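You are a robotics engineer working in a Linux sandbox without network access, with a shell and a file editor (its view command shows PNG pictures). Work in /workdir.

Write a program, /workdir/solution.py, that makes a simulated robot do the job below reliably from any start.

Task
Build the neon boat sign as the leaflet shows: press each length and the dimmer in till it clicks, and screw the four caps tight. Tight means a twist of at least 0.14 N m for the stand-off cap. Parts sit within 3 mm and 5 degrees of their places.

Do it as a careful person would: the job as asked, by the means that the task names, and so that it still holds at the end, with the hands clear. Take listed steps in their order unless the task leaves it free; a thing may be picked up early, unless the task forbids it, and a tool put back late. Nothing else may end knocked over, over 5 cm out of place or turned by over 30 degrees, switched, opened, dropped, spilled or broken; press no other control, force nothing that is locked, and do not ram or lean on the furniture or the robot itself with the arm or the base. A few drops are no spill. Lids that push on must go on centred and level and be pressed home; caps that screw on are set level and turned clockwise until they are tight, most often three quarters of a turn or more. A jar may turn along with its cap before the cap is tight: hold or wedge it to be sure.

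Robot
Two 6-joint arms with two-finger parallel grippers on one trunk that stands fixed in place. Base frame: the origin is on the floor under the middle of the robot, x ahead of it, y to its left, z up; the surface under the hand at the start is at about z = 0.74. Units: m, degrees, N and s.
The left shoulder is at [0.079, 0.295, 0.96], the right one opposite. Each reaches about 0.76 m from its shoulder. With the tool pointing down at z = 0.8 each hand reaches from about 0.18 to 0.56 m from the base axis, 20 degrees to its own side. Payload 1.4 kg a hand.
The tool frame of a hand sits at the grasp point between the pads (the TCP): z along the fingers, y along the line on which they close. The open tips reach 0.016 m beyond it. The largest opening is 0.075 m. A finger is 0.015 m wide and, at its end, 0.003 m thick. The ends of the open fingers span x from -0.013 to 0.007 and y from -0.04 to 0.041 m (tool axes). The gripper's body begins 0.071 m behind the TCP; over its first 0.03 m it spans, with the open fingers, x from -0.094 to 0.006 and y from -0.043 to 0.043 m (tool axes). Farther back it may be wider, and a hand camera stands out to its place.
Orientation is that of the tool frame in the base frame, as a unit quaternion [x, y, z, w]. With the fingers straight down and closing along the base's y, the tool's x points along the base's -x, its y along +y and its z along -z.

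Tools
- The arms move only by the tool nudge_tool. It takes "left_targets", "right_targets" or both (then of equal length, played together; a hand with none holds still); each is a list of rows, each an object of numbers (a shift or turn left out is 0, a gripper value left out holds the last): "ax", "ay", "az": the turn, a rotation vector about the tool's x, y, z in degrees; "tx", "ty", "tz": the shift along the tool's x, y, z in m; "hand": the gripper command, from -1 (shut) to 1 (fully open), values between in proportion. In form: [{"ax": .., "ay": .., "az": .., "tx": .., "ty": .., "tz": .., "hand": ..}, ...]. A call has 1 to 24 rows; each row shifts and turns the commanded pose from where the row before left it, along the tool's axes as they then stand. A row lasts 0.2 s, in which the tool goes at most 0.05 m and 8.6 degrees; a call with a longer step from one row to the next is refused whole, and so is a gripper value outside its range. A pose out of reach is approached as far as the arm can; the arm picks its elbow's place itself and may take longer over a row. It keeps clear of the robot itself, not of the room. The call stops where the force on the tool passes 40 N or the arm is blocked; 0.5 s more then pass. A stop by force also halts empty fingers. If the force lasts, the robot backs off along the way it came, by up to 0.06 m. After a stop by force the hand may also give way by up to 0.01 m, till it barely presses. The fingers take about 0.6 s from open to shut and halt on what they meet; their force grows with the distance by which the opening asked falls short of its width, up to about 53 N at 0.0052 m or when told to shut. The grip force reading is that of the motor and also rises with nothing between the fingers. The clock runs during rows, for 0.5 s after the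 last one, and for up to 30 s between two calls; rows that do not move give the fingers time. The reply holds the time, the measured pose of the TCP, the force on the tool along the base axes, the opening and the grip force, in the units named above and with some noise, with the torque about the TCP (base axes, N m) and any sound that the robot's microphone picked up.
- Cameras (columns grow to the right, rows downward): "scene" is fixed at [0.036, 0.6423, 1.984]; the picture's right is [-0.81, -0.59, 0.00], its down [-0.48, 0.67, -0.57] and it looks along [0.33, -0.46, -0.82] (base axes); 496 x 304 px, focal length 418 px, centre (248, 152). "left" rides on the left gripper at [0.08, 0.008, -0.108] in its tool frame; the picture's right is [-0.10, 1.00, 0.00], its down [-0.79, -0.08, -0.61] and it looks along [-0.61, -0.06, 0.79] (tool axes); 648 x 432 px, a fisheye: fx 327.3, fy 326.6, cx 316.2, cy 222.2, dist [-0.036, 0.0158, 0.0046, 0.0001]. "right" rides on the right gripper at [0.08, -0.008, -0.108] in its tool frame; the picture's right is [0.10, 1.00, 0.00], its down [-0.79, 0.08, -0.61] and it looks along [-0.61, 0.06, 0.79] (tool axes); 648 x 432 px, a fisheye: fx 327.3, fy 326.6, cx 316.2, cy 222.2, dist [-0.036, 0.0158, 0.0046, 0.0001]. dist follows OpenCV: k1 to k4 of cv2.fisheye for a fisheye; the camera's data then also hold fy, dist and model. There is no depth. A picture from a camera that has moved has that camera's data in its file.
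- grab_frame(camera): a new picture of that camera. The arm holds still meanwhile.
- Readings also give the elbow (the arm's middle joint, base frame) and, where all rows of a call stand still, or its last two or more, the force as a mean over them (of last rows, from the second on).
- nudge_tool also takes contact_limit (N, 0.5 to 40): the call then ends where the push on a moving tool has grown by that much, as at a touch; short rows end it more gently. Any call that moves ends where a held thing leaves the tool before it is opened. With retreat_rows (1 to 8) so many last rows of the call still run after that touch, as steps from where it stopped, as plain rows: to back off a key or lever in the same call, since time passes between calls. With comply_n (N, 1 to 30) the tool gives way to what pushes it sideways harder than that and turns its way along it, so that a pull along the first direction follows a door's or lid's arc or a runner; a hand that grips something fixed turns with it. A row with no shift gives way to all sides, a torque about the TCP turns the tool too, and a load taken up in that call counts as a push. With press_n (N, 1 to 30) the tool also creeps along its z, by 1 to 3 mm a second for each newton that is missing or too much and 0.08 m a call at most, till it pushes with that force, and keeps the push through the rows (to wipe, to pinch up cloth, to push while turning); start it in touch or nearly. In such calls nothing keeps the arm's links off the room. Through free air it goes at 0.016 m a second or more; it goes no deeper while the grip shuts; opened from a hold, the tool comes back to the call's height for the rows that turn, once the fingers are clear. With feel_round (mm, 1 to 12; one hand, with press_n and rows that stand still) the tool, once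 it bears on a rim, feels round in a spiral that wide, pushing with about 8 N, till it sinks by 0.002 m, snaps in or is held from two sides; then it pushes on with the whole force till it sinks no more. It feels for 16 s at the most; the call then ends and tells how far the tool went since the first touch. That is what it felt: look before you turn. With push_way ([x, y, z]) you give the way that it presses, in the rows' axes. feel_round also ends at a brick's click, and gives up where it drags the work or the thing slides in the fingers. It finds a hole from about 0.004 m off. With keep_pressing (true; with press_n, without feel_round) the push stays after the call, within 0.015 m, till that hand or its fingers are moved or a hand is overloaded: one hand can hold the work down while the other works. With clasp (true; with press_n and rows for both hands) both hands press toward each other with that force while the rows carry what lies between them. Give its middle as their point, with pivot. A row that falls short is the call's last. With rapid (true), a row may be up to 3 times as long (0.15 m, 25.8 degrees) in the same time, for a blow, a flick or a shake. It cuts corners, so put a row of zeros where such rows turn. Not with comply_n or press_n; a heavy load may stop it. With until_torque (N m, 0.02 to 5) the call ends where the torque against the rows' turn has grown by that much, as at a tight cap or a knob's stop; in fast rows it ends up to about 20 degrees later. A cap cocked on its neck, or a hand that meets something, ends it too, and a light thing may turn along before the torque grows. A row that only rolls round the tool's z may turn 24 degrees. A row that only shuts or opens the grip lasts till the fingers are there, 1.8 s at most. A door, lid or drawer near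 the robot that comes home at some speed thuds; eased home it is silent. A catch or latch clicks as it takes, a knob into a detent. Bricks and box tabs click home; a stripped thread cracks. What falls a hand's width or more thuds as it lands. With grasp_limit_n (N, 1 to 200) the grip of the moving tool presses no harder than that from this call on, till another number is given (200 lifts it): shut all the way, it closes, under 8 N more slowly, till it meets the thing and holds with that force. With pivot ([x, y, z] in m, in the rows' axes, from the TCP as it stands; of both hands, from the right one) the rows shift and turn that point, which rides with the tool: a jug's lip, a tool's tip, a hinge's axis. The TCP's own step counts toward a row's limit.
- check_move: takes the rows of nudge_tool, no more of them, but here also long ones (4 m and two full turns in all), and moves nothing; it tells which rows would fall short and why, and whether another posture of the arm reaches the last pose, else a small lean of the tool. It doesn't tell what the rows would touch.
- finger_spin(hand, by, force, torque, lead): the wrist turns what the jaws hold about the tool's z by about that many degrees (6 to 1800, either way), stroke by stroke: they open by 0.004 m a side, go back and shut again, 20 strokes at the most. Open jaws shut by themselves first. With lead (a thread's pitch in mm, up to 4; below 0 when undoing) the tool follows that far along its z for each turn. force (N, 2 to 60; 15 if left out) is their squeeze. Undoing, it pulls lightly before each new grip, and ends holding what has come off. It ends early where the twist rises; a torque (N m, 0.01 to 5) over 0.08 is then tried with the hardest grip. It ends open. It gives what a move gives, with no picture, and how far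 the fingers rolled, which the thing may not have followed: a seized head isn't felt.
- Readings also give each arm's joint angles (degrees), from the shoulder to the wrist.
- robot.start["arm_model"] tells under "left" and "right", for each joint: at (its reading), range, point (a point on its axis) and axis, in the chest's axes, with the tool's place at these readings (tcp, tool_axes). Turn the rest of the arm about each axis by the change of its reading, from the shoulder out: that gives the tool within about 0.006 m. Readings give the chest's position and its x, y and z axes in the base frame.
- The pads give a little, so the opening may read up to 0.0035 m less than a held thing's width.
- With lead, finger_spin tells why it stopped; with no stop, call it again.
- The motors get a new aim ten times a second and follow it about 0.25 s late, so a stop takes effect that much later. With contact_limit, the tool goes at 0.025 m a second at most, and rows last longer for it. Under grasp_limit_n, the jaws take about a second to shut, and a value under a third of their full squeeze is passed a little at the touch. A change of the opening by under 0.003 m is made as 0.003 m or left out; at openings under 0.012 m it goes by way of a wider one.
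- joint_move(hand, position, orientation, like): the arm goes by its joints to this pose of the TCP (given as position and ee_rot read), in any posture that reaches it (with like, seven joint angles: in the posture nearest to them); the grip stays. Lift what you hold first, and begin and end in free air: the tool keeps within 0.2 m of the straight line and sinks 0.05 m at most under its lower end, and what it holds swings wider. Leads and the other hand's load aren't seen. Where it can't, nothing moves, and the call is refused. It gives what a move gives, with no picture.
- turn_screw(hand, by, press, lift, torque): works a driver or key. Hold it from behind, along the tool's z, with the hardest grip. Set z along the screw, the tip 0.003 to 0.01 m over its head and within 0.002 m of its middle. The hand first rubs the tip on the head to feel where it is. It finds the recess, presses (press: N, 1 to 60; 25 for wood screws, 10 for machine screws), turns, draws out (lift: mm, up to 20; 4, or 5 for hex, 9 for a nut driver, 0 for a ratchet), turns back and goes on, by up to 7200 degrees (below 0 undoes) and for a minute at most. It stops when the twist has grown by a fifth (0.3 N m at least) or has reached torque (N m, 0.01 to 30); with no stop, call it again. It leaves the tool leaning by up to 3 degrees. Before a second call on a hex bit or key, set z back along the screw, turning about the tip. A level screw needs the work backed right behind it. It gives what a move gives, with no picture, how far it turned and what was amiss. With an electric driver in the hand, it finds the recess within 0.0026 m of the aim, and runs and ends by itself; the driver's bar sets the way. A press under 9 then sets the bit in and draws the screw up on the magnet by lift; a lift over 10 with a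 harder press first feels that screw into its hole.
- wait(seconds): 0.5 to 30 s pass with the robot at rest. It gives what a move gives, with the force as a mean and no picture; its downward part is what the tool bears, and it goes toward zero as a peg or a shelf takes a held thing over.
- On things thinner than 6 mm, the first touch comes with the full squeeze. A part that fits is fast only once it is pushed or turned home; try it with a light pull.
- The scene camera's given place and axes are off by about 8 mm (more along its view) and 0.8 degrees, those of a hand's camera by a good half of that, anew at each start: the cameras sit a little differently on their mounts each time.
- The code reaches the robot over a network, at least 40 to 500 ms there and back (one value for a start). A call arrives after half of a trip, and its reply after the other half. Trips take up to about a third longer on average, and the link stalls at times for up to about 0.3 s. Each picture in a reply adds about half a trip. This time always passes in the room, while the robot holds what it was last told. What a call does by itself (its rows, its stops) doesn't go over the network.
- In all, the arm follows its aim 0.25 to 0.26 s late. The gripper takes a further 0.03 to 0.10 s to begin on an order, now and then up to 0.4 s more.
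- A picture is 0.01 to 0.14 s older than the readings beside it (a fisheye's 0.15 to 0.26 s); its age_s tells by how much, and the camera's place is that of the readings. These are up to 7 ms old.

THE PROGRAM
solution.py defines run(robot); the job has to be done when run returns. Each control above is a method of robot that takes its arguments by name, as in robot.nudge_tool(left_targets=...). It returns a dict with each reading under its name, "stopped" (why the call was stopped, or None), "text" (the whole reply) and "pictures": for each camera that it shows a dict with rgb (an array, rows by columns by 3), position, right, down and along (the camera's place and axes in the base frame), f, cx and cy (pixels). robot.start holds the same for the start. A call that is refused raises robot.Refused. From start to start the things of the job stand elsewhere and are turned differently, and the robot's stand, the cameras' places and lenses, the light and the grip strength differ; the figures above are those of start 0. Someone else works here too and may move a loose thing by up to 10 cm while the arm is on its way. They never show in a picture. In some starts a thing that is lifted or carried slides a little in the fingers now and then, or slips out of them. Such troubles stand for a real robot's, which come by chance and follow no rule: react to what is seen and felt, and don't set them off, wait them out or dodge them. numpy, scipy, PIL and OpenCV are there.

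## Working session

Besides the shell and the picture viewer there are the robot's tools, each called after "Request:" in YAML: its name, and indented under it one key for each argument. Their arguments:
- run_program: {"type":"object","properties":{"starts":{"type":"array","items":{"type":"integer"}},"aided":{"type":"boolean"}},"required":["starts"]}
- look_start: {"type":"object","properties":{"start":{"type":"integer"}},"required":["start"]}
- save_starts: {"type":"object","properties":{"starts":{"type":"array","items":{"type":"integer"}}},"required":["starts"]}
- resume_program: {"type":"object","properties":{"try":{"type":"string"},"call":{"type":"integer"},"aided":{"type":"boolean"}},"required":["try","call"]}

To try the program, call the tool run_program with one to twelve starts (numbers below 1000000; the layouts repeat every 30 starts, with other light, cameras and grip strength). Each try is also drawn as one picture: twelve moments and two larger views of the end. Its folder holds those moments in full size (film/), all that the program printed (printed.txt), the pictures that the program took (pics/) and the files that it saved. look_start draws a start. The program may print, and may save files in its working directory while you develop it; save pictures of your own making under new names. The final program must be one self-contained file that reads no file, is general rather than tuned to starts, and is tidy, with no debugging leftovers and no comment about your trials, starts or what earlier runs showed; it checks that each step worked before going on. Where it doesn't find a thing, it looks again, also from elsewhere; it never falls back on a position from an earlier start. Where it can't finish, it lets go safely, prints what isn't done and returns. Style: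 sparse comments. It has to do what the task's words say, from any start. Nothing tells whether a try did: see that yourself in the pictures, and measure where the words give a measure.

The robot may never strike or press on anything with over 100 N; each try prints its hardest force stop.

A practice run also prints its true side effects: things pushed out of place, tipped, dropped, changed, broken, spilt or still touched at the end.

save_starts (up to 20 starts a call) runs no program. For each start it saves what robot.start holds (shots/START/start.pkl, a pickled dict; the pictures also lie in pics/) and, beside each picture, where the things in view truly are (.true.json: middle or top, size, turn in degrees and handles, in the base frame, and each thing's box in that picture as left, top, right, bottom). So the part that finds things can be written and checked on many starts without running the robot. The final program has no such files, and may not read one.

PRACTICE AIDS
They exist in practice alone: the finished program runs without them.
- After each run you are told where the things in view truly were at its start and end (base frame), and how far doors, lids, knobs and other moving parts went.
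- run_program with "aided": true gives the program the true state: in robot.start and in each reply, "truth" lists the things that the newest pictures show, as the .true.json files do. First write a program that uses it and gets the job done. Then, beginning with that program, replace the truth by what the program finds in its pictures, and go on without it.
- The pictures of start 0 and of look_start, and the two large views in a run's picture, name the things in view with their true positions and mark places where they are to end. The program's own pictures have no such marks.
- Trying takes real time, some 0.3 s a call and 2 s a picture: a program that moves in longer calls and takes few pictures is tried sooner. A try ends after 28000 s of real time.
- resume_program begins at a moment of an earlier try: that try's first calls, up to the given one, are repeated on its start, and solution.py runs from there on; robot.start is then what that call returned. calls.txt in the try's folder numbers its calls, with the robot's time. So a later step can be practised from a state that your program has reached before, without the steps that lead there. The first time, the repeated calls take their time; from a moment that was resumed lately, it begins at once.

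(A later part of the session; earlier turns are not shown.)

```bash
cd /workdir; cat > tmp/tab.py <<'E'
import json,glob,pickle,numpy as np,collections
D=collections.defaultdict(list)
for s in range(40):
    things={}
    try: d=pickle.load(open(f'shots/{s}/start.pkl','rb'))
    except: continue
    for c in ('scene','left','right'):
        for t in json.load(open(f'shots/{s}/pics/000_{c}.true.json'))['things']:
            things[(t['name'],tuple(t['centre']))]=t
    b=[t for t in things.values() if t['name']=='sign backboard']
    print(s,len(things),b[0]['centre'],b[0]['yaw'],b[0]['size'],d['left_position'],d['right_position'],np.round(d['pictures']['scene']['position'],2),d['pictures']['scene']['f'], d['pictures']['left']['f'],d['pictures']['left']['rgb'].shape,d['pictures']['scene']['rgb'].shape)
    for t in things.values(): D[t['name']].append((s,t))
for n,l in D.items():
    c=np.array([t['centre'] for s,t in l])
    print(n,len(l),c.min(0),c.max(0),set(tuple(t['size']) for s,t in l),collections.Counter(t['tilt'] for s,t in l), set(k for s,t in l for k in t))
E
python3 tmp/tab.py
```

```text
0 16 [0.495, -0.05, 0.758] -90.0 [0.36, 0.27, 0.036] [0.3271, 0.2268, 0.971] [0.2816, -0.4302, 0.969] [0.04 0.64 1.98] 417.6 327.3 (432, 648, 3) (304, 496, 3)
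1 16 [0.394, -0.17, 0.758] -174.0 [0.36, 0.27, 0.036] [0.322, 0.0979, 0.9731] [0.2524, -0.4692, 0.9699] [ 0.02 -0.99  2.03] 319.5 327.3 (432, 648, 3) (304, 496, 3)
2 16 [0.394, -0.061, 0.758] -97.0 [0.36, 0.27, 0.036] [0.295, 0.1552, 0.9738] [0.2825, -0.4257, 0.9687] [-0.07  0.45  1.71] 359.4 327.3 (432, 648, 3) (304, 496, 3)
3 16 [0.412, -0.203, 0.758] -92.0 [0.36, 0.27, 0.036] [0.2646, 0.0539, 0.9735] [0.2394, -0.4856, 0.969] [ 0.12 -0.76  1.73] 280.1 327.3 (432, 648, 3) (304, 496, 3)
4 16 [0.499, -0.045, 0.758] -92.0 [0.36, 0.27, 0.036] [0.3394, 0.2051, 0.9731] [0.284, -0.4298, 0.9963] [-0.32 -1.16  2.12] 417.6 327.3 (432, 648, 3) (304, 496, 3)
5 16 [0.375, -0.069, 0.758] -175.0 [0.36, 0.27, 0.036] [0.3137, 0.2421, 1.0278] [0.2852, -0.4202, 0.97] [-0.03 -0.9   1.88] 354.0 327.3 (432, 648, 3) (304, 496, 3)
6 16 [0.455, 0.001, 0.758] -90.0 [0.36, 0.27, 0.036] [0.3433, 0.3186, 0.9729] [0.2909, -0.4067, 0.9689] [-0.05  0.75  2.05] 417.6 327.3 (432, 648, 3) (304, 496, 3)
7 16 [0.499, -0.05, 0.758] -90.0 [0.36, 0.27, 0.036] [0.3017, 0.1411, 1.017] [0.2747, -0.4452, 0.9695] [-0.5  -1.31  1.78] 417.6 327.3 (432, 648, 3) (304, 496, 3)
8 16 [0.395, -0.1, 0.758] -90.0 [0.36, 0.27, 0.036] [0.2481, 0.1069, 1.0194] [0.257, -0.4612, 0.968] [-0.15 -0.84  1.97] 388.7 327.3 (432, 648, 3) (304, 496, 3)
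9 16 [0.395, -0.05, 0.758] -90.0 [0.36, 0.27, 0.036] [0.3648, 0.2465, 0.9719] [0.2773, -0.4342, 0.9689] [-0.19 -0.48  1.68] 364.9 327.3 (432, 648, 3) (304, 496, 3)
10 16 [0.487, -0.135, 0.758] -89.0 [0.36, 0.27, 0.036] [0.3077, 0.1319, 0.9945] [0.2957, -0.1559, 1.0234] [ 0.17 -0.97  1.46] 332.5 327.3 (432, 648, 3) (304, 496, 3)
11 16 [0.532, 0.013, 0.758] -93.0 [0.36, 0.27, 0.036] [0.28, 0.2841, 0.97] [0.2986, -0.3938, 0.9676] [-0.03  0.82  1.45] 391.3 327.3 (432, 648, 3) (304, 496, 3)
12 16 [0.483, 0.054, 0.758] -93.0 [0.36, 0.27, 0.036] [0.2933, 0.1589, 1.0056] [0.2842, -0.4306, 0.9953] [-0.13 -0.81  1.9 ] 417.6 327.3 (432, 648, 3) (304, 496, 3)
13 16 [0.495, -0.05, 0.758] -90.0 [0.36, 0.27, 0.036] [0.2977, 0.1558, 0.9991] [0.2724, -0.438, 0.9685] [-0.05 -1.38  2.03] 417.6 327.3 (432, 648, 3) (304, 496, 3)
14 16 [0.421, -0.094, 0.758] -85.0 [0.36, 0.27, 0.036] [0.2955, 0.1607, 0.9713] [0.2679, -0.4494, 0.9687] [-0.23 -0.74  2.01] 388.9 327.3 (432, 648, 3) (304, 496, 3)
15 16 [0.405, -0.141, 0.758] -87.0 [0.36, 0.27, 0.036] [0.2685, 0.4482, 0.9675] [0.2536, -0.4758, 0.9692] [-0.42 -0.94  2.28] 417.6 327.3 (432, 648, 3) (304, 496, 3)
16 16 [0.507, -0.169, 0.758] -83.0 [0.36, 0.27, 0.036] [0.3181, 0.0944, 0.9749] [0.2562, -0.4668, 0.9688] [-0.14 -1.65  1.8 ] 417.6 327.3 (432, 648, 3) (304, 496, 3)
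17 16 [0.509, -0.038, 0.758] -89.0 [0.36, 0.27, 0.036] [0.329, 0.2242, 0.9944] [0.2856, -0.4234, 0.9673] [-0.25 -1.16  2.06] 417.6 327.3 (432, 648, 3) (304, 496, 3)
18 16 [0.37, -0.05, 0.758] -90.0 [0.36, 0.27, 0.036] [0.3007, 0.2583, 0.9713] [0.2971, -0.3966, 0.9676] [-0.11  0.65  2.05] 397.0 327.3 (432, 648, 3) (304, 496, 3)
19 16 [0.485, -0.16, 0.758] -88.0 [0.36, 0.27, 0.036] [0.3452, 0.1965, 0.9723] [0.2739, -0.4421, 0.9687] [ 0.01 -0.97  1.91] 374.8 327.3 (432, 648, 3) (304, 496, 3)
20 16 [0.405, -0.137, 0.758] 85.0 [0.36, 0.27, 0.036] [0.2856, 0.1706, 1.018] [0.2793, -0.4395, 1.0173] [ 0.28 -0.68  1.78] 271.7 327.3 (432, 648, 3) (304, 496, 3)
21 16 [0.395, 0.1, 0.758] -90.0 [0.36, 0.27, 0.036] [0.3511, 0.2811, 0.9726] [0.2886, -0.4132, 0.966] [-0.4  -0.81  2.27] 417.6 327.3 (432, 648, 3) (304, 496, 3)
22 16 [0.514, -0.169, 0.758] -91.0 [0.36, 0.27, 0.036] [0.3049, 0.1353, 0.9718] [0.2547, -0.4712, 1.0211] [ 0.15 -0.68  1.78] 245.7 327.3 (432, 648, 3) (304, 496, 3)
23 16 [0.396, -0.002, 0.758] -91.0 [0.36, 0.27, 0.036] [0.2975, 0.2597, 1.0314] [0.2998, -0.3872, 0.9695] [0.16 1.23 1.6 ] 417.6 327.3 (432, 648, 3) (304, 496, 3)
24 16 [0.415, -0.131, 0.758] -88.0 [0.36, 0.27, 0.036] [0.3307, 0.2197, 0.9709] [0.2818, -0.4347, 1.0163] [-0.19  1.1   2.16] 417.6 327.3 (432, 648, 3) (304, 496, 3)
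25 16 [0.445, 0.0, 0.758] -90.0 [0.36, 0.27, 0.036] [0.3275, 0.2262, 0.9723] [0.2902, -0.4103, 0.9682] [-0.06 -0.88  1.85] 417.6 327.3 (432, 648, 3) (304, 496, 3)
26 16 [0.495, -0.1, 0.758] -90.0 [0.36, 0.27, 0.036] [0.3288, 0.2223, 0.9708] [0.2799, -0.4286, 0.9669] [0.27 0.53 1.75] 312.1 327.3 (432, 648, 3) (304, 496, 3)
27 16 [0.436, -0.118, 0.758] -94.0 [0.36, 0.27, 0.036] [0.3027, 0.1403, 1.0218] [0.2758, -0.4334, 0.9672] [-0.36 -1.16  2.22] 417.6 327.3 (432, 648, 3) (304, 496, 3)
28 16 [0.376, -0.019, 0.758] 99.0 [0.36, 0.27, 0.036] [0.3347, 0.2097, 0.9732] [0.2805, -0.4327, 0.9695] [-0.    0.74  2.06] 387.3 327.3 (432, 648, 3) (304, 496, 3)
29 16 [0.475, -0.005, 0.758] -91.0 [0.36, 0.27, 0.036] [0.3429, 0.1942, 0.9732] [0.2763, -0.4392, 0.9663] [-0.39 -1.    2.2 ] 417.6 327.3 (432, 648, 3) (304, 496, 3)
30 16 [0.495, -0.05, 0.758] -90.0 [0.36, 0.27, 0.036] [0.2362, 0.4895, 0.9681] [0.2833, -0.4312, 0.9686] [-0.07 -1.35  2.09] 417.6 327.3 (432, 648, 3) (304, 496, 3)
31 16 [0.394, -0.17, 0.758] -174.0 [0.36, 0.27, 0.036] [0.2613, 0.0699, 1.0211] [0.2512, -0.4682, 0.9705] [-0.3  -1.12  2.34] 417.6 327.3 (432, 648, 3) (304, 496, 3)
32 16 [0.394, -0.061, 0.758] -97.0 [0.36, 0.27, 0.036] [0.2801, 0.187, 1.0191] [0.2839, -0.4267, 0.9691] [0.12 0.23 1.9 ] 348.5 327.3 (432, 648, 3) (304, 496, 3)
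33 16 [0.412, -0.203, 0.758] -92.0 [0.36, 0.27, 0.036] [0.2789, 0.436, 0.9691] [0.2393, -0.4854, 0.9693] [-0.37 -1.11  2.26] 417.6 327.3 (432, 648, 3) (304, 496, 3)
34 16 [0.499, -0.045, 0.758] -92.0 [0.36, 0.27, 0.036] [0.2975, 0.1496, 0.9953] [0.2826, -0.4258, 0.9684] [-0.08  0.7   2.01] 417.6 327.3 (432, 648, 3) (304, 496, 3)
35 16 [0.375, -0.069, 0.758] -175.0 [0.36, 0.27, 0.036] [0.2819, 0.1877, 1.0227] [0.2853, -0.4226, 0.9693] [-0.35 -1.23  1.96] 417.6 327.3 (432, 648, 3) (304, 496, 3)
36 16 [0.455, 0.001, 0.758] -90.0 [0.36, 0.27, 0.036] [0.2974, 0.264, 0.9719] [0.2919, -0.4048, 0.9696] [-0.11  0.86  1.95] 417.6 327.3 (432, 648, 3) (304, 496, 3)
37 16 [0.499, -0.05, 0.758] -90.0 [0.36, 0.27, 0.036] [0.3088, 0.1391, 0.9717] [0.2717, -0.4444, 0.9684] [ 0.03 -1.06  1.78] 394.2 327.3 (432, 648, 3) (304, 496, 3)
38 16 [0.395, -0.1, 0.758] -90.0 [0.36, 0.27, 0.036] [0.3083, 0.1302, 0.9723] [0.2584, -0.463, 0.9681] [-0.44 -0.87  2.32] 417.6 327.3 (432, 648, 3) (304, 496, 3)
39 16 [0.395, -0.05, 0.758] -90.0 [0.36, 0.27, 0.036] [0.3251, 0.2286, 0.971] [0.2775, -0.4343, 0.9688] [0.15 0.1  1.94] 344.7 327.3 (432, 648, 3) (304, 496, 3)
sign backboard 40 [ 0.37  -0.203  0.758] [0.532 0.1   0.758] {(0.36, 0.27, 0.036)} Counter({0: 40}) {'name', 'yaw', 'centre', 'size', 'tilt', 'box', 'foot_top_z'}
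neon wave 80 [ 0.215 -0.65   0.748] [ 0.684 -0.063  0.748] {(0.121, 0.022, 0.015)} Counter({0: 80}) {'name', 'yaw', 'centre', 'size', 'tilt', 'box', 'foot_top_z'}
neon hull 40 [0.205 0.05  0.748] [0.499 0.511 0.748] {(0.173, 0.04, 0.015)} Counter({0: 40}) {'name', 'yaw', 'centre', 'size', 'tilt', 'box', 'foot_top_z'}
neon deck line 40 [ 0.252 -0.057  0.746] [0.712 0.47  0.748] {(0.104, 0.012, 0.015)} Counter({90: 34, 0: 6}) {'name', 'yaw', 'centre', 'size', 'tilt', 'box', 'foot_top_z'}
neon mast 40 [ 0.219 -0.053  0.746] [0.54  0.546 0.748] {(0.012, 0.14, 0.015)} Counter({0: 20, 90: 20}) {'name', 'yaw', 'centre', 'size', 'tilt', 'box', 'foot_top_z'}
neon pennant 40 [0.216 0.023 0.746] [0.743 0.519 0.746] {(0.036, 0.012, 0.015)} Counter({90: 40}) {'name', 'yaw', 'centre', 'size', 'tilt', 'box', 'foot_top_z'}
neon mainsail 40 [0.409 0.055 0.748] [0.699 0.52  0.748] {(0.072, 0.107, 0.015)} Counter({0: 40}) {'name', 'yaw', 'centre', 'size', 'tilt', 'box', 'foot_top_z'}
neon jib 40 [0.241 0.048 0.748] [0.695 0.501 0.748] {(0.064, 0.097, 0.015)} Counter({0: 40}) {'name', 'yaw', 'centre', 'size', 'tilt', 'box', 'foot_top_z'}
neon sun 40 [ 0.257 -0.705  0.748] [ 0.757 -0.214  0.748] {(0.092, 0.046, 0.015)} Counter({0: 40}) {'name', 'yaw', 'centre', 'size', 'tilt', 'box', 'foot_top_z'}
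neon horizon 40 [ 0.282 -0.646  0.746] [ 0.744 -0.168  0.748] {(0.112, 0.012, 0.015)} Counter({90: 39, 0: 1}) {'name', 'yaw', 'centre', 'size', 'tilt', 'box', 'foot_top_z'}
long neon gleam 40 [0.218 0.095 0.746] [0.721 0.547 0.746] {(0.072, 0.012, 0.015)} Counter({90: 40}) {'name', 'yaw', 'centre', 'size', 'tilt', 'box', 'foot_top_z'}
short neon gleam 40 [0.287 0.101 0.746] [0.635 0.55  0.746] {(0.04, 0.012, 0.015)} Counter({90: 40}) {'name', 'yaw', 'centre', 'size', 'tilt', 'box', 'foot_top_z'}
neon gull 80 [ 0.2   -0.712  0.748] [ 0.692 -0.063  0.748] {(0.055, 0.025, 0.015)} Counter({0: 80}) {'name', 'yaw', 'centre', 'size', 'tilt', 'box', 'foot_top_z'}
dimmer 40 [0.232 0.05  0.75 ] [0.674 0.618 0.75 ] {(0.026, 0.05, 0.021)} Counter({0: 40}) {'name', 'yaw', 'centre', 'size', 'tilt', 'box', 'foot_top_z'}
```

```bash
cd /workdir; cat > tmp/kin.py <<'E'
import numpy as np,pickle
from scipy.spatial.transform import Rotation as Rot
d=pickle.load(open('shots/0/start.pkl','rb'))
def fk(m,q):
    R=np.eye(3);t=np.zeros(3);pts=[]
    for a,p,ax,qq in zip(m['at'],m['point'],m['axis'],q):
        ax=np.array(ax);p=np.array(p)
        if not ax.any(): continue
        pts.append((R@p+t,R@ax))
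        r=Rot.from_rotvec(ax/np.linalg.norm(ax)*np.radians(qq-a)).as_matrix()
        t=R@(p-r@p)+t;R=R@r
    return R@np.array(m['tcp'])+t,R@np.array(m['tool_axes']).T,pts
np.set_printoptions(precision=4,suppress=True)
for s in (0,1,5,10):
  d=pickle.load(open(f'shots/{s}/start.pkl','rb'))
  for h in ('left','right'):
    m=d['arm_model'][h]
    p,R,pts=fk(m,[0,0,0,90,0,90,0])
    print(s,h,p,R.ravel(),m['range'])
    if s<2:
      for a,b in pts: print('   ',a,b)
E
python3 tmp/kin.py
cat > tmp/lay.py <<'E'
import json,pickle,numpy as np,cv2
col={'wave':(255,120,0),'hull':(0,0,255),'deck':(255,255,255),'mast':(200,200,200),'pennant':(0,0,255),'mainsail':(200,130,255),'jib':(0,200,0),'sun':(0,140,255),'horizon':(255,0,160),'gleam':(0,255,255),'gull':(255,255,255),'dimmer':(130,130,130),'backboard':(90,90,90)}
W,H=360,220
M=np.zeros((6*H,5*W,3),np.uint8)
for s in range(30):
    things={}
    for c in ('scene','left','right'):
        for t in json.load(open(f'shots/{s}/pics/000_{c}.true.json'))['things']:
            things[(t['name'],tuple(t['centre']))]=t
    I=np.zeros((H,W,3),np.uint8)+20
    P=lambda x,y:(int(W/2-(y+0.05)*240),int(H-5-x*240))
    for t in things.values():
        k=[c for n,c in col.items() if n in t['name']][0]
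        a=np.radians(t['yaw']);u=np.array([np.cos(a),np.sin(a)]);v=np.array([-u[1],u[0]]);c=np.array(t['centre'][:2])
        pts=[P(*(c+i*u*t['size'][0]/2+j*v*t['size'][1]/2)) for i,j in((1,1),(1,-1),(-1,-1),(-1,1))]
        cv2.polylines(I,[np.array(pts)],True,k,1)
        cv2.line(I,P(*c),P(*(c+v*0.03)),k,1)
    for y in(.3,-.3): cv2.circle(I,P(.06,y),4,(255,255,255),-1);cv2.circle(I,P(.06,y),int(.5*240),(60,60,60),1)
    cv2.putText(I,str(s),(3,15),0,.5,(255,255,255));I[-1]=255;I[:,-1]=255
    M[s//5*H:s//5*H+H,s%5*W:s%5*W+W]=I
cv2.imwrite('tmp/a.png',M)
E
python3 tmp/lay.py
```

```text
0 left [0.5654 0.3    0.28  ] [ 0. -0.  1. -0.  1.  0. -1.  0. -0.] [[-148.0, 173.0], [-88.0, 118.0], [0.0, 0.0], [2.0, 175.0], [-88.0, 88.0], [2.0, 178.0], [-118.0, 118.0]]
    [ 0.06    0.3    -0.0409] [ 0.  0. -1.]
    [0.08 0.3  0.  ] [-0.0001  1.      0.    ]
    [0.08  0.3   0.264] [-0.0001  1.      0.    ]
    [0.325 0.3   0.324] [-0.0001  1.      0.    ]
    [0.3991 0.3    0.3635] [ 0. -0.  1.]
    [0.4343 0.3    0.3241] [-1. -0.  0.]
0 right [ 0.5654 -0.3     0.28  ] [ 0.     -0.0001  1.     -0.0001  1.      0.     -1.     -0.0001 -0.    ] [[-148.0, 173.0], [-88.0, 118.0], [0.0, 0.0], [2.0, 175.0], [-88.0, 88.0], [2.0, 178.0], [-118.0, 118.0]]
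    [ 0.06   -0.3    -0.0409] [0. 0. 1.]
    [ 0.08 -0.3  -0.  ] [-0.  1.  0.]
    [ 0.0801 -0.3     0.2641] [-0.  1. -0.]
    [ 0.3251 -0.3     0.324 ] [-0.  1. -0.]
    [ 0.3991 -0.3     0.3635] [-0. -0. -1.]
    [ 0.4344 -0.3     0.324 ] [ 1.  0. -0.]
1 left [0.5652 0.3    0.28  ] [-0.0001  0.0001  1.      0.0001  1.     -0.     -1.      0.     -0.0001] [[-148.0, 173.0], [-88.0, 118.0], [0.0, 0.0], [2.0, 175.0], [-88.0, 88.0], [2.0, 178.0], [-118.0, 118.0]]
    [ 0.06    0.3    -0.0409] [ 0.  0. -1.]
    [0.08   0.2999 0.    ] [0. 1. 0.]
    [0.08  0.3   0.264] [0. 1. 0.]
    [0.3249 0.3    0.324 ] [0. 1. 0.]
    [0.399  0.3    0.3635] [0.     0.0001 1.    ]
    [0.4342 0.3001 0.3241] [-1.      0.      0.0001]
1 right [ 0.5653 -0.3     0.28  ] [ 0.0001  0.      1.     -0.0001  1.     -0.0001 -1.      0.      0.0001] [[-148.0, 173.0], [-88.0, 118.0], [0.0, 0.0], [2.0, 175.0], [-88.0, 88.0], [2.0, 178.0], [-118.0, 118.0]]
    [ 0.06   -0.3    -0.0409] [0. 0. 1.]
    [ 0.08 -0.3   0.  ] [0. 1. 0.]
    [ 0.08  -0.3    0.264] [ 0.  1. -0.]
    [ 0.325 -0.3    0.324] [ 0.  1. -0.]
    [ 0.3989 -0.3     0.3635] [ 0.0001  0.     -1.0001]
    [ 0.4342 -0.3     0.324 ] [ 1.     -0.0001  0.0001]
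5 left [0.5653 0.3001 0.28  ] [ 0.0001  0.      1.     -0.0001  1.      0.     -1.     -0.0001  0.    ] [[-148.0, 173.0], [-88.0, 118.0], [0.0, 0.0], [2.0, 175.0], [-88.0, 88.0], [2.0, 178.0], [-118.0, 118.0]]
5 right [ 0.5653 -0.3001  0.28  ] [ 0.0001  0.0001  1.     -0.      1.0001 -0.0001 -1.      0.0001  0.0001] [[-148.0, 173.0], [-88.0, 118.0], [0.0, 0.0], [2.0, 175.0], [-88.0, 88.0], [2.0, 178.0], [-118.0, 118.0]]
10 left [0.5653 0.3001 0.28  ] [-0.      0.      1.     -0.0001  1.     -0.0001 -1.     -0.     -0.    ] [[-148.0, 173.0], [-88.0, 118.0], [0.0, 0.0], [2.0, 175.0], [-88.0, 88.0], [2.0, 178.0], [-118.0, 118.0]]
10 right [ 0.5654 -0.3     0.28  ] [-0.      0.0001  1.     -0.0001  1.     -0.0001 -1.      0.      0.    ] [[-148.0, 173.0], [-88.0, 118.0], [0.0, 0.0], [2.0, 175.0], [-88.0, 88.0], [2.0, 178.0], [-118.0, 118.0]]
```

View /workdir/tmp/a.png

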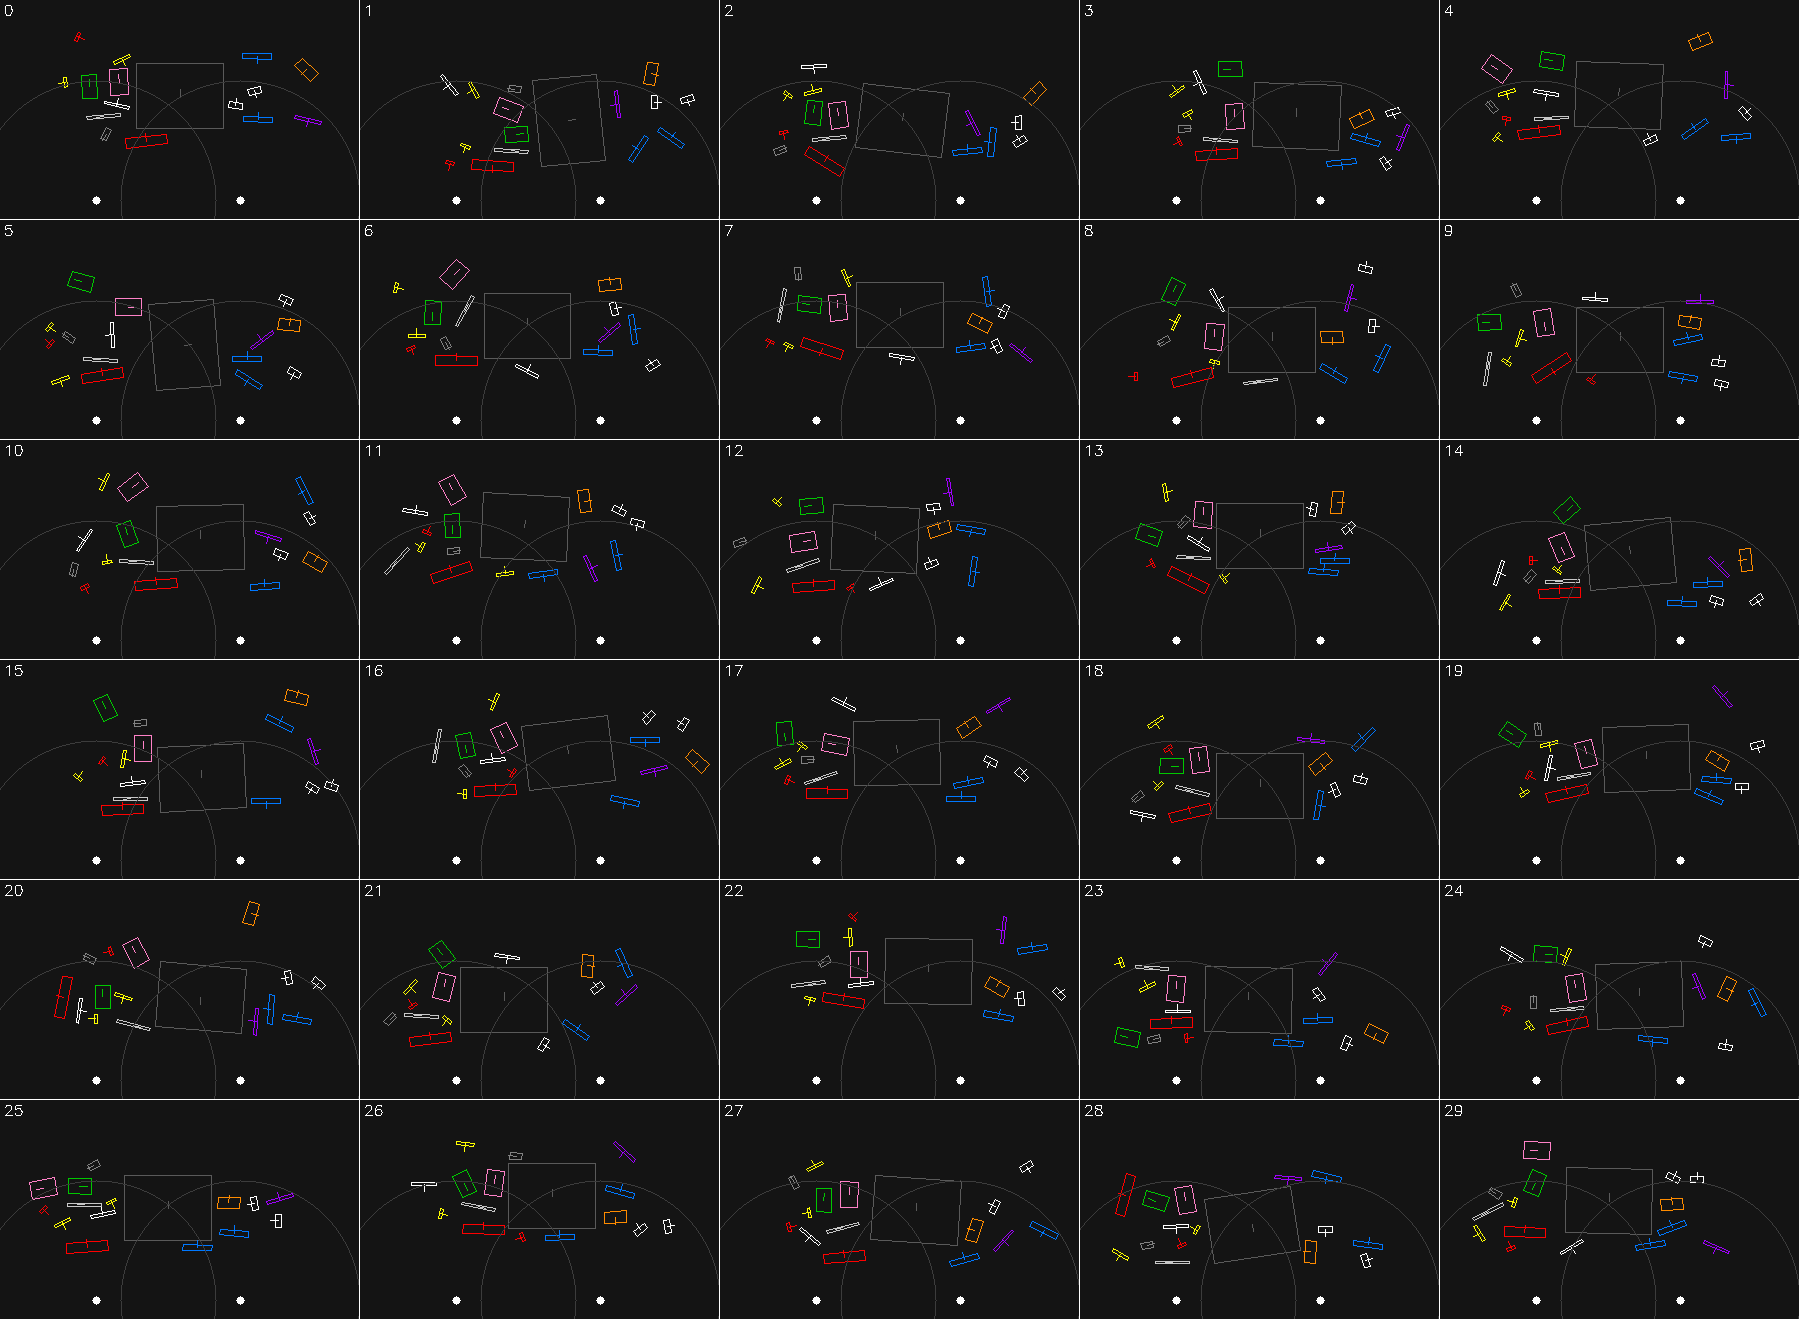

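```bash
cd /workdir; mkdir -p dev; cat > dev/base0.py <<'E'
import numpy as np, cv2, pickle
from scipy.spatial.transform import Rotation as Rot
np.set_printoptions(precision=4,suppress=True,linewidth=200)
def T(R,p):
    M=np.eye(4);M[:3,:3]=R;M[:3,3]=p;return M
def rv(v): return Rot.from_rotvec(v).as_matrix()
def rx(a): return rv([np.radians(a),0,0])
def ry(a): return rv([0,np.radians(a),0])
def rz(a): return rv([0,0,np.radians(a)])
DOWN=np.diag([-1.,1,-1])
def ik(hand,M):
    side=1 if hand=='left' else -1
    R=M[:3,:3];W=M[:3,3]-0.1663*R[:,2]-0.044*R[:,0]-np.array([0.06,0.3*side,0.96])
    q1=np.arctan2(W[1],W[0]);r=np.hypot(W[0],W[1])-0.02
    A=rv([0,0,-q1])@R
    q5=np.arcsin(np.clip(A[1,2],-1,1));pitch=np.arctan2(-A[2,2],A[0,2])
    B=rv([0,0,-q5])@rv([0,-pitch,0])@A
    q6=np.arctan2(B[2,1],B[1,1])
    u=r-0.0741*np.cos(pitch);v=W[2]+0.0741*np.sin(pitch)
    a,b=0.264,np.hypot(0.245,0.06);d=np.hypot(u,v)
    if d>a+b: return None
    q2=np.arctan2(u,v)-np.arccos((a*a+d*d-b*b)/(2*a*d))
    q3=np.arccos((a*a+b*b-d*d)/(2*a*b))-np.arctan2(0.06,0.245)
    q4=pitch-q2+(q3-np.pi/2)
    return np.degrees([-side*q1,q2,q3,q4,q5,q6])
class Arm:
    def __init__(s,robot,hand):
        s.r=robot;s.h=hand;s.last=robot.start;s.cmd=s.meas();s.n=0
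    def meas(s,rep=None):
        rep=rep or s.last
        return T(Rot.from_quat(rep[s.h+'_ee_rot']).as_matrix(),rep[s.h+'_position'])
    def rows(s,goal,step=0.04,turn=8.0,hand=None,minrows=1):
        d=np.linalg.norm(goal[:3,3]-s.cmd[:3,3]);w=Rot.from_matrix(s.cmd[:3,:3].T@goal[:3,:3]).as_rotvec()
        n=int(max(minrows,np.ceil(d/step),np.ceil(np.degrees(np.linalg.norm(w))/turn)))
        out=[];cur=s.cmd
        for i in range(1,n+1):
            nx=T(s.cmd[:3,:3]@rv(w*i/n),s.cmd[:3,3]+(goal[:3,3]-s.cmd[:3,3])*i/n)
            t=cur[:3,:3].T@(nx[:3,3]-cur[:3,3]);a=np.degrees(w/n)
            row=dict(tx=t[0],ty=t[1],tz=t[2],ax=a[0],ay=a[1],az=a[2])
            row={k:float(v) for k,v in row.items()}
            if hand is not None: row['hand']=hand
            out.append(row);cur=nx
        return out
    def go(s,goal,step=0.04,turn=8.0,hand=None,minrows=1,**kw):
        rows=s.rows(goal,step,turn,hand,minrows)
        for i in range(0,len(rows),24):
            s.last=s.r.nudge_tool(**{s.h+'_targets':rows[i:i+24]},**kw)
        s.cmd=goal.copy();m=s.meas()
        print(s.h,'t',s.last['time_s'],'goal',goal[:3,3],'err',(m[:3,3]-goal[:3,3])*1000,np.degrees(Rot.from_matrix(m[:3,:3]@goal[:3,:3].T).as_rotvec()).round(1),'F',s.last[s.h+'_ft_force'],'w',s.last[s.h+'_width'],'q',s.last[s.h+'_joint angles'],'ik',ik(s.h,goal),s.last['stopped'],list(s.last.get('pictures',{})))
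        return s.last
    def look(s,cam=None):
        rep=s.r.grab_frame(camera=cam or s.h)
        return rep
E
cat > tmp/t.py <<'E'
exec(open('dev/base0.py').read())
for s in (0,1,5):
  d=pickle.load(open(f'shots/{s}/start.pkl','rb'))
  for h in ('left','right'):
    print(ik(h,T(Rot.from_quat(d[h+'_ee_rot']).as_matrix(),d[h+'_position'])),d[h+'_joint angles'])
E
python3 tmp/t.py
cat dev/base0.py > solution.py; cat >> solution.py <<'E'
def run(robot):
    L=Arm(robot,'left');R=Arm(robot,'right')
    print([m for m in dir(robot) if not m.startswith('_')])
    r=R.go(T(DOWN,[0.33,-0.3,1.0]));print(r['text']);print(r.keys())
    r=R.look();print(r['text']);print(r.keys())
    for p,yaw,tilt in (((0.50,-0.15,1.0),10,60),((0.60,-0.15,0.98),10,65),((0.62,-0.08,0.98),15,65),((0.62,-0.01,0.98),20,65),((0.62,-0.01,0.91),20,60),((0.62,-0.08,0.91),15,60),((0.62,-0.15,0.91),10,60)):
        R.go(T(rz(yaw)@ry(-tilt)@DOWN,p));R.look()
    R.go(T(DOWN,[0.45,-0.15,0.95]));R.look()
    R.go(T(ry(15)@DOWN,[0.45,-0.1,0.9]));R.look()
    R.go(T(DOWN,[0.42,-0.15,0.82]));R.look()
    R.go(T(DOWN,[0.42,-0.05,0.82]));R.look()
    R.go(T(DOWN,[0.39,-0.584,0.88]));R.look()
    R.go(T(DOWN,[0.39,-0.584,0.79]));R.look()
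    R.go(T(rz(-90)@DOWN,[0.39,-0.52,0.79]));R.look()
    R.go(T(DOWN,[0.3,-0.45,0.97]))
    L.go(T(DOWN,[0.43,0.24,0.80]));L.look()
    L.go(T(rz(-90)@DOWN,[0.43,0.30,0.79]));L.look()
    L.go(T(rz(-90)@ry(-30)@DOWN,[0.43,0.28,0.80]));L.look()
    L.go(T(DOWN,[0.33,0.26,0.80]));L.look()
    L.go(T(DOWN,[0.33,0.26,0.80]),hand=-1,minrows=5);L.look()
    L.look('scene')
E
```

```text
[ 13.5432   9.6069  83.9774  73.5308   0.4333 -12.9671] [13.5, 9.6, 0.0, 96.0, 73.5, 90.4, 12.9]
[-25.9452   6.2057  79.2681  74.0963  -0.4941 -25.1386] [-25.9, 6.2, 0.0, 100.8, 74.1, 90.4, -25.2]
[ 33.6174  20.4127  98.1488  77.099    0.2827 -33.1574] [33.6, 20.3, 0.0, 82.0, 77.1, 90.2, 33.2]
[-35.1346   5.4574  78.533   74.4882  -0.9791 -34.3204] [-35.2, 5.5, 0.0, 101.4, 74.5, 90.9, -34.3]
[ 10.8201   7.103   93.9992  86.2276  -0.4579 -10.3644] [10.8, 7.1, 0.0, 86.0, 86.2, 89.5, 10.3]
[-24.0869   6.4556  79.7039  74.7967  -0.1771 -23.1678] [-24.1, 6.4, 0.0, 100.3, 74.8, 90.1, -23.3]
```

Request:
run_program:
  starts: [0]
  aided: true

```text
start 0: the program ran to its end; ended at 53 s after 42 calls; force stops 0; side effects: none; picture: runs/004_start0/film.png
truly, at the start (base frame, m): sign backboard middle [0.495, -0.05, 0.758], turned -90.0 degrees; neon wave middle [0.399, -0.376, 0.748], turned -92.0 degrees; neon wave middle [0.662, -0.372, 0.748], turned 89.0 degrees; neon hull middle [0.308, 0.091, 0.748], turned -84.0 degrees; neon deck line middle [0.458, 0.213, 0.746], turned -102.0 degrees; neon mast middle [0.41, 0.268, 0.748], turned 5.0 degrees; neon pennant middle [0.743, 0.376, 0.746], turned 158.0 degrees; neon mainsail middle [0.554, 0.204, 0.748], turned -88.0 degrees; neon jib middle [0.534, 0.327, 0.748], turned -88.0 degrees; neon sun middle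 [0.605, -0.577, 0.748], turned 45.0 degrees; neon horizon middle [0.397, -0.584, 0.746], turned 77.0 degrees; long neon gleam middle [0.649, 0.191, 0.746], turned 115.0 degrees; short neon gleam middle [0.553, 0.428, 0.746], turned 7.0 degrees; neon gull middle [0.455, -0.283, 0.748], turned -98.0 degrees; neon gull middle [0.517, -0.362, 0.748], turned 102.0 degrees; dimmer middle [0.337, 0.258, 0.75], turned 63.0 degrees
truly, at the end (base frame, m): sign backboard middle [0.495, -0.05, 0.758], turned -90.0 degrees; neon wave middle [0.399, -0.376, 0.748], turned -92.0 degrees; neon wave middle [0.662, -0.372, 0.748], turned 89.0 degrees; neon hull middle [0.308, 0.091, 0.748], turned -84.0 degrees; neon deck line middle [0.458, 0.213, 0.746], turned -102.0 degrees; neon mast middle [0.41, 0.268, 0.748], turned 5.0 degrees; neon pennant middle [0.743, 0.376, 0.746], turned 158.0 degrees; neon mainsail middle [0.554, 0.204, 0.748], turned -88.0 degrees; neon jib middle [0.534, 0.327, 0.748], turned -88.0 degrees; neon sun middle [0.605, -0.577, 0.748], turned 45.0 degrees; neon horizon middle [0.397, -0.584, 0.746], turned 77.0 degrees; long neon gleam middle [0.649, 0.191, 0.746], turned 115.0 degrees; short neon gleam middle [0.553, 0.428, 0.746], turned 7.0 degrees; neon gull middle [0.455, -0.283, 0.748], turned -98.0 degrees; neon gull middle [0.517, -0.362, 0.748], turned 102.0 degrees; dimmer middle [0.337, 0.258, 0.75], turned 63.0 degrees
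   0.9 ] err [  0.9 -53.4  53.5] [ -0.4 -16.    0.5] F [-9.8, -3.6, -2.6] w 0.0749 q [18.9, 45.5, 0.0, 46.9, 86.7, 90.7, 18.4] ik None None []
right t 21.6 goal [ 0.42 -0.15  0.82] err [  1.1 -46.8  32.3] [ 0.  -8.9 -0.5] F [5.6, 2.7, -1.1] w 0.0749 q [15.2, 29.0, 0.0, 96.8, 45.7, 92.4, 15.5] ik [20.3693 42.2037 96.2786 54.0749  0.     20.3693] None []
right t 23.6 goal [ 0.42 -0.05  0.82] err [ 18.1 -44.4  42.9] [  2.1 -15.1   1.7] F [-7.9, -3.6, -1.1] w 0.0749 q [27.9, 33.8, 0.0, 86.7, 45.1, 95.0, 25.6] ik [ 31.7497  52.6969 115.2706  62.5737   0.      31.7497] None []
right t 27.7 goal [ 0.39  -0.584  0.88 ] err [  6.  -54.6  36.3] [ -2.4 -15.4  -1.3] F [-6.8, 7.4, -1.5] w 0.0749 q [-44.8, 43.8, 0.0, 57.7, 65.6, 81.1, -42.4] ik [-37.2115  48.5194 121.4711  72.9518   0.     -37.2115] None []
right t 29.7 goal [ 0.39  -0.584  0.79 ] err [ 21.8 -46.8  44.7] [  0.  -13.7   0.6] F [1.8, -1.2, 3.2] w 0.0749 q [-42.9, 50.9, 0.0, 63.6, 55.5, 80.8, -42.6] ik [-37.2115  53.6209 109.8809  56.26     0.     -37.2115] None []
right t 33.4 goal [ 0.39 -0.52  0.79] err [ 22.  -43.   20.7] [  1.1 -11.9   2.4] F [6.6, -5.7, -0.7] w 0.0749 q [-44.2, 44.7, 0.0, 82.9, 44.8, 80.8, 43.9] ik [-38.6598  43.4235  90.9084  47.4849   0.      51.3402] None []
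right t 37.3 goal [ 0.3  -0.45  0.97] err [ -8.1 -54.6   5.9] [ -0.8 -15.1  -2. ] F [3.8, -4.4, 2.5] w 0.0749 q [-41.3, 4.2, 0.0, 100.1, 63.4, 80.9, -38.4] ik [-27.8416  10.7184  84.9143  74.1958   0.     -27.8416] None []
left t 39.3 goal [0.43 0.24 0.8 ] err [-13.4  -1.    6.2] [0.7 1.6 0.2] F [-6.7, 0.2, 1.1] w 0.0749 q [8.8, 39.8, 0.0, 91.7, 50.2, 90.5, 9.1] ik [ 8.2463 41.5198 90.0559 48.5361  0.     -8.2463] None []
left t 43.1 goal [0.43 0.3  0.79] err [-8.5 -0.8 -7. ] [0.9 2.5 2.1] F [6.7, -1.5, -3.0] w 0.0749 q [7.3, 36.0, 0.0, 104.5, 42.1, 90.5, -80.6] ik [ 6.7817 34.1865 74.5039 40.3174  0.     83.2183] None []
left t 45.4 goal [0.43 0.28 0.8 ] err [ 0.5  1.3 -7.5] [1.4 0.4 0.4] F [3.1, -1.3, -2.1] w 0.0749 q [-3.4, 34.1, 0.0, 104.7, 43.1, 61.5, -93.4] ik [ -3.8724  33.1856  75.472   44.5193 -29.9245  94.4692] None []
left t 49.2 goal [0.33 0.26 0.8 ] err [ 9.3 -0.2 -4.3] [-1.4 -1.  -2.2] F [6.4, 0.5, -1.8] w 0.0749 q [6.8, 24.4, 0.0, 119.8, 34.7, 88.8, 4.6] ik [ 7.2597 23.0969 59.2466 36.1497  0.     -7.2597] None []
left t 52.1 goal [0.33 0.26 0.8 ] err [ 7.1 -0.5 -3.8] [-0.9 -0.5 -0.5] F [4.0, 1.0, -2.7] w 0.0 q [6.8, 24.4, 0.0, 119.8, 35.1, 89.1, 6.3] ik [ 7.2597 23.0969 59.2466 36.1497  0.     -7.2597] None []
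```

```bash
cd /workdir; ls runs/004_start0 runs/004_start0/*/ | head -90; cut -c1-600 runs/004_start0/printed.txt | head -70; cat runs/004_start0/calls.txt | cut -c1-200 | head
```

```text
runs/004_start0:
calls.txt
film
film.png
pics
printed.txt
solution.py

runs/004_start0/film/:
00_0s.png
01_6s.png
02_12s.png
03_18s.png
04_24s.png
05_30s.png
06_30s.png
07_37s.png
08_43s.png
09_49s.png
10_53s.png
11_53s.png

runs/004_start0/pics/:
000_left.json
000_left.png
000_right.json
000_right.png
000_scene.json
000_scene.png
002_right.json
002_right.png
004_right.json
004_right.png
007_right.json
007_right.png
009_right.json
009_right.png
011_right.json
011_right.png
014_right.json
014_right.png
016_right.json
016_right.png
018_right.json
018_right.png
021_right.json
021_right.png
023_right.json
023_right.png
025_right.json
025_right.png
028_right.json
028_right.png
030_right.json
030_right.png
033_right.json
033_right.png
035_right.json
035_right.png
039_left.json
039_left.png
042_left.json
042_left.png
044_left.json
044_left.png
047_left.json
047_left.png
049_left.json
049_left.png
050_scene.json
050_scene.png
['Refused', 'start']
right t 1.5 goal [ 0.33 -0.3   1.  ] err [ 2.1 -0.8 -2.2] [-0.2 -1.1  1.8] F [-5.9, 0.4, -3.9] w 0.0749 q [0.3, 8.5, 0.0, 91.2, 79.0, 90.2, -1.6] ik [ 0.      9.2734 90.0262 80.7528  0.      0.    ] None []
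time_s: 1.5
left_position: [0.3272, 0.227, 0.971]
left_ee_rot: [0.005, 1.0, 0.002, 0.008]
left_ft_force: [0.6, 1.0, -0.4]
left_moment: [-0.01, 0.0, -0.03]
left_width: 0.0749
left_grip_force: 0.0
left_joint angles: [13.5, 9.6, 0.0, 96.0, 73.5, 90.4, 12.9]
left_elbow: [0.1219, 0.2851, 1.2199]
right_position: [0.3321, -0.3008, 0.9978]
right_ee_rot: [-0.016, 1.0, -0.002, 0.01]
right_ft_force: [-5.9, 0.4, -3.9]
right_moment: [-0.08, -0.07, 0.05]
right_width: 0.0749
right_grip_force: 0.0
right_joint angles: [0.3, 8.5, 0.0, 91.2, 79.0, 90.2, -1.6]
right_elbow: [0.1189, -0.3002, 1.2208]
right joints allow a turn about the tool's z of: [120.0, -120.0]
chest position: [0.0002, -0.0001, 0.96]
chest axes: [[1.0, 0.0, 0.0], [0.0, 1.0, 0.0], [0.0, 0.0, 1.0]]
dict_keys(['stopped', 'text', 'time_s', 'left_position', 'left_ee_rot', 'left_ft_force', 'left_moment', 'left_width', 'left_grip_force', 'left_joint angles', 'left_elbow', 'right_position', 'right_ee_rot', 'right_ft_force', 'right_moment', 'right_width', 'right_grip_force', 'right_joint angles', 'right_elbow', "right joints allow a turn about the tool's z of", 'chest position', 'chest axes', 'truth', 'pictures'])
taken
dict_keys(['stopped', 'text', 'taken', 'truth', 'pictures'])
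right t 4.5 goal [ 0.5  -0.15  1.  ] err [-8.5  1.   6.1] [0.8 1.9 0.7] F [1.0, -1.3, 3.2] w 0.0749 q [21.9, 2.4, 0.0, 113.7, 6.0, 98.9, 6.9] ik [ 21.9369   3.7215  65.1383   1.9621 -10.3187   6.0339] None []
right t 6.4 goal [ 0.6  -0.15  0.98] err [-11.5  -2.   -6.4] [-0.3  1.9 -1.2] F [-7.5, -1.6, -1.5] w 0.0749 q [17.7, 21.7, 0.0, 101.4, -5.9, 97.9, 4.1] ik [17.2226 23.0294 80.4706 -7.3835 -6.5427  3.0657] None []
right t 8.2 goal [ 0.62 -0.08  0.98] err [-0.4 -1.5  9.4] [ 1.  -1.7 -0.4] F [-8.7, -3.3, -1.3] w 0.0749 q [23.2, 30.5, 0.0, 87.8, -5.0, 97.8, 3.9] ik [23.2544 31.8267 93.7048 -2.8925 -7.4764  3.5084] None []
right t 9.9 goal [ 0.62 -0.01  0.98] err [-2.3  1.9  7.5] [ 1.  -1.3  0.7] F [-9.7, -4.9, -2.2] w 0.0749 q [29.4, 37.2, 0.0, 77.2, -0.8, 97.8, 4.0] ik [ 29.3227  38.5779 104.6404   1.3556  -8.4425   3.9687] None []
right t 11.7 goal [ 0.62 -0.01  0.91] err [-3.9  1.4  8.3] [-0.6 -0.1  0.7] F [-0.7, 0.7, 2.2] w 0.0749 q [29.4, 43.7, 0.0, 77.1, -0.3, 97.8, 3.9] ik [ 29.1387  44.85   102.9561  -1.5759  -7.9059   4.5986] None []
right t 13.4 goal [ 0.62 -0.08  0.91] err [ -4.8  -6.4 -28. ] [-1.9  3.5 -0.7] F [9.7, 4.2, -2.2] w 0.0749 q [22.9, 40.9, 0.0, 88.0, -4.7, 97.7, 3.9] ik [23.0815 38.4674 91.8148 -6.4043 -6.9929  4.0609] None []
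right t 15.2 goal [ 0.62 -0.15  0.91] err [  0.5  -3.9 -16.2] [-0.8  2.1 -1.4] F [8.1, 3.0, -2.0] w 0.0749 q [16.2, 36.1, 0.0, 94.5, -8.1, 96.6, 3.7] ik [16.3234 33.9617 84.2223 -9.5877 -5.4734  3.1714] None []
right t 18.1 goal [ 0.45 -0.15  0.95] err [ 9.  -5.8  3.7] [-0.2 -3.2  0.7] F [-11.8, -5.0, -5.2] w 0.0749 q [18.5, 44.8, 0.0, 47.9, 84.4, 91.1, 17.8] ik [ 19.0663  46.5768 134.0015  87.4247   0.      19.0663] None []
right t 19.7 goal [ 0.45 -0.1   0.9 ] err [  0.9 -53.4  53.5] [ -0.4 -16.    0.5] F [-9.8, -3.6, -2.6] w 0.0749 q [18.9, 45.5, 0.0, 46.9, 86.7, 90.7, 18.4] ik None None []
right t 21.6 goal [ 0.42 -0.15  0.82] err [  1.1 -46.8  32.3] [ 0.  -8.9 -0.5] F [5.6, 2.7, -1.1] w 0.0749 q [15.2, 29.0, 0.0, 96.8, 45.7, 92.4, 15.5] ik [20.3693 42.2037 96.2786 54.0749  0.     20.3693] None []
right t 23.6 goal [ 0.42 -0.05  0.82] err [ 18.1 -44.4  42.9] [  2.1 -15.1   1.7] F [-7.9, -3.6, -1.1] w 0.0749 q [27.9, 33.8, 0.0, 86.7, 45.1, 95.0, 25.6] ik [ 31.7497  52.6969 115.2706  62.5737   0.      31.7497] None []
right t 27.7 goal [ 0.39  -0.584  0.88 ] err [  6.  -54.6  36.3] [ -2.4 -15.4  -1.3] F [-6.8, 7.4, -1.5] w 0.0749 q [-44.8, 43.8, 0.0, 57.7, 65.6, 81.1, -42.4] ik [-37.2115  48.5194 121.4711  72.9518   0.     -37.2115] None []
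right t 29.7 goal [ 0.39  -0.584  0.79 ] err [ 21.8 -46.8  44.7] [  0.  -13.7   0.6] F [1.8, -1.2, 3.2] w 0.0749 q [-42.9, 50.9, 0.0, 63.6, 55.5, 80.8, -42.6] ik [-37.2115  53.6209 109.8809  56.26     0.     -37.2115] None []
right t 33.4 goal [ 0.39 -0.52  0.79] err [ 22.  -43.   20.7] [  1.1 -11.9   2.4] F [6.6, -5.7, -0.7] w 0.0749 q [-44.2, 44.7, 0.0, 82.9, 44.8, 80.8, 43.9] ik [-38.6598  43.4235  90.9084  47.4849   0.      51.3402] None []
right t 37.3 goal [ 0.3  -0.45  0.97] err [ -8.1 -54.6   5.9] [ -0.8 -15.1  -2. ] F [3.8, -4.4, 2.5] w 0.0749 q [-41.3, 4.2, 0.0, 100.1, 63.4, 80.9, -38.4] ik [-27.8416  10.7184  84.9143  74.1958   0.     -27.8416] None []
left t 39.3 goal [0.43 0.24 0.8 ] err [-13.4  -1.    6.2] [0.7 1.6 0.2] F [-6.7, 0.2, 1.1] w 0.0749 q [8.8, 39.8, 0.0, 91.7, 50.2, 90.5, 9.1] ik [ 8.2463 41.5198 90.0559 48.5361  0.     -8.2463] None []
left t 43.1 goal [0.43 0.3  0.79] err [-8.5 -0.8 -7. ] [0.9 2.5 2.1] F [6.7, -1.5, -3.0] w 0.0749 q [7.3, 36.0, 0.0, 104.5, 42.1, 90.5, -80.6] ik [ 6.7817 34.1865 74.5039 40.3174  0.     83.2183] None []
left t 45.4 goal [0.43 0.28 0.8 ] err [ 0.5  1.3 -7.5] [1.4 0.4 0.4] F [3.1, -1.3, -2.1] w 0.0749 q [-3.4, 34.1, 0.0, 104.7, 43.1, 61.5, -93.4] ik [ -3.8724  33.1856  75.472   44.5193 -29.9245  94.4692] None []
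left t 49.2 goal [0.33 0.26 0.8 ] err [ 9.3 -0.2 -4.3] [-1.4 -1.  -2.2] F [6.4, 0.5, -1.8] w 0.0749 q [6.8, 24.4, 0.0, 119.8, 34.7, 88.8, 4.6] ik [ 7.2597 23.0969 59.2466 36.1497  0.     -7.2597] None []
left t 52.1 goal [0.33 0.26 0.8 ] err [ 7.1 -0.5 -3.8] [-0.9 -0.5 -0.5] F [4.0, 1.0, -2.7] w 0.0 q [6.8, 24.4, 0.0, 119.8, 35.1, 89.1, 6.3] ik [ 7.2597 23.0969 59.2466 36.1497  0.     -7.2597] None []
1 1.5 s nudge_tool
2 1.8 s grab_frame
3 4.5 s nudge_tool
4 4.8 s grab_frame
5 6.4 s nudge_tool
6 6.7 s grab_frame
7 8.2 s nudge_tool
8 8.5 s grab_frame
9 9.9 s nudge_tool
10 10.2 s grab_frame
```

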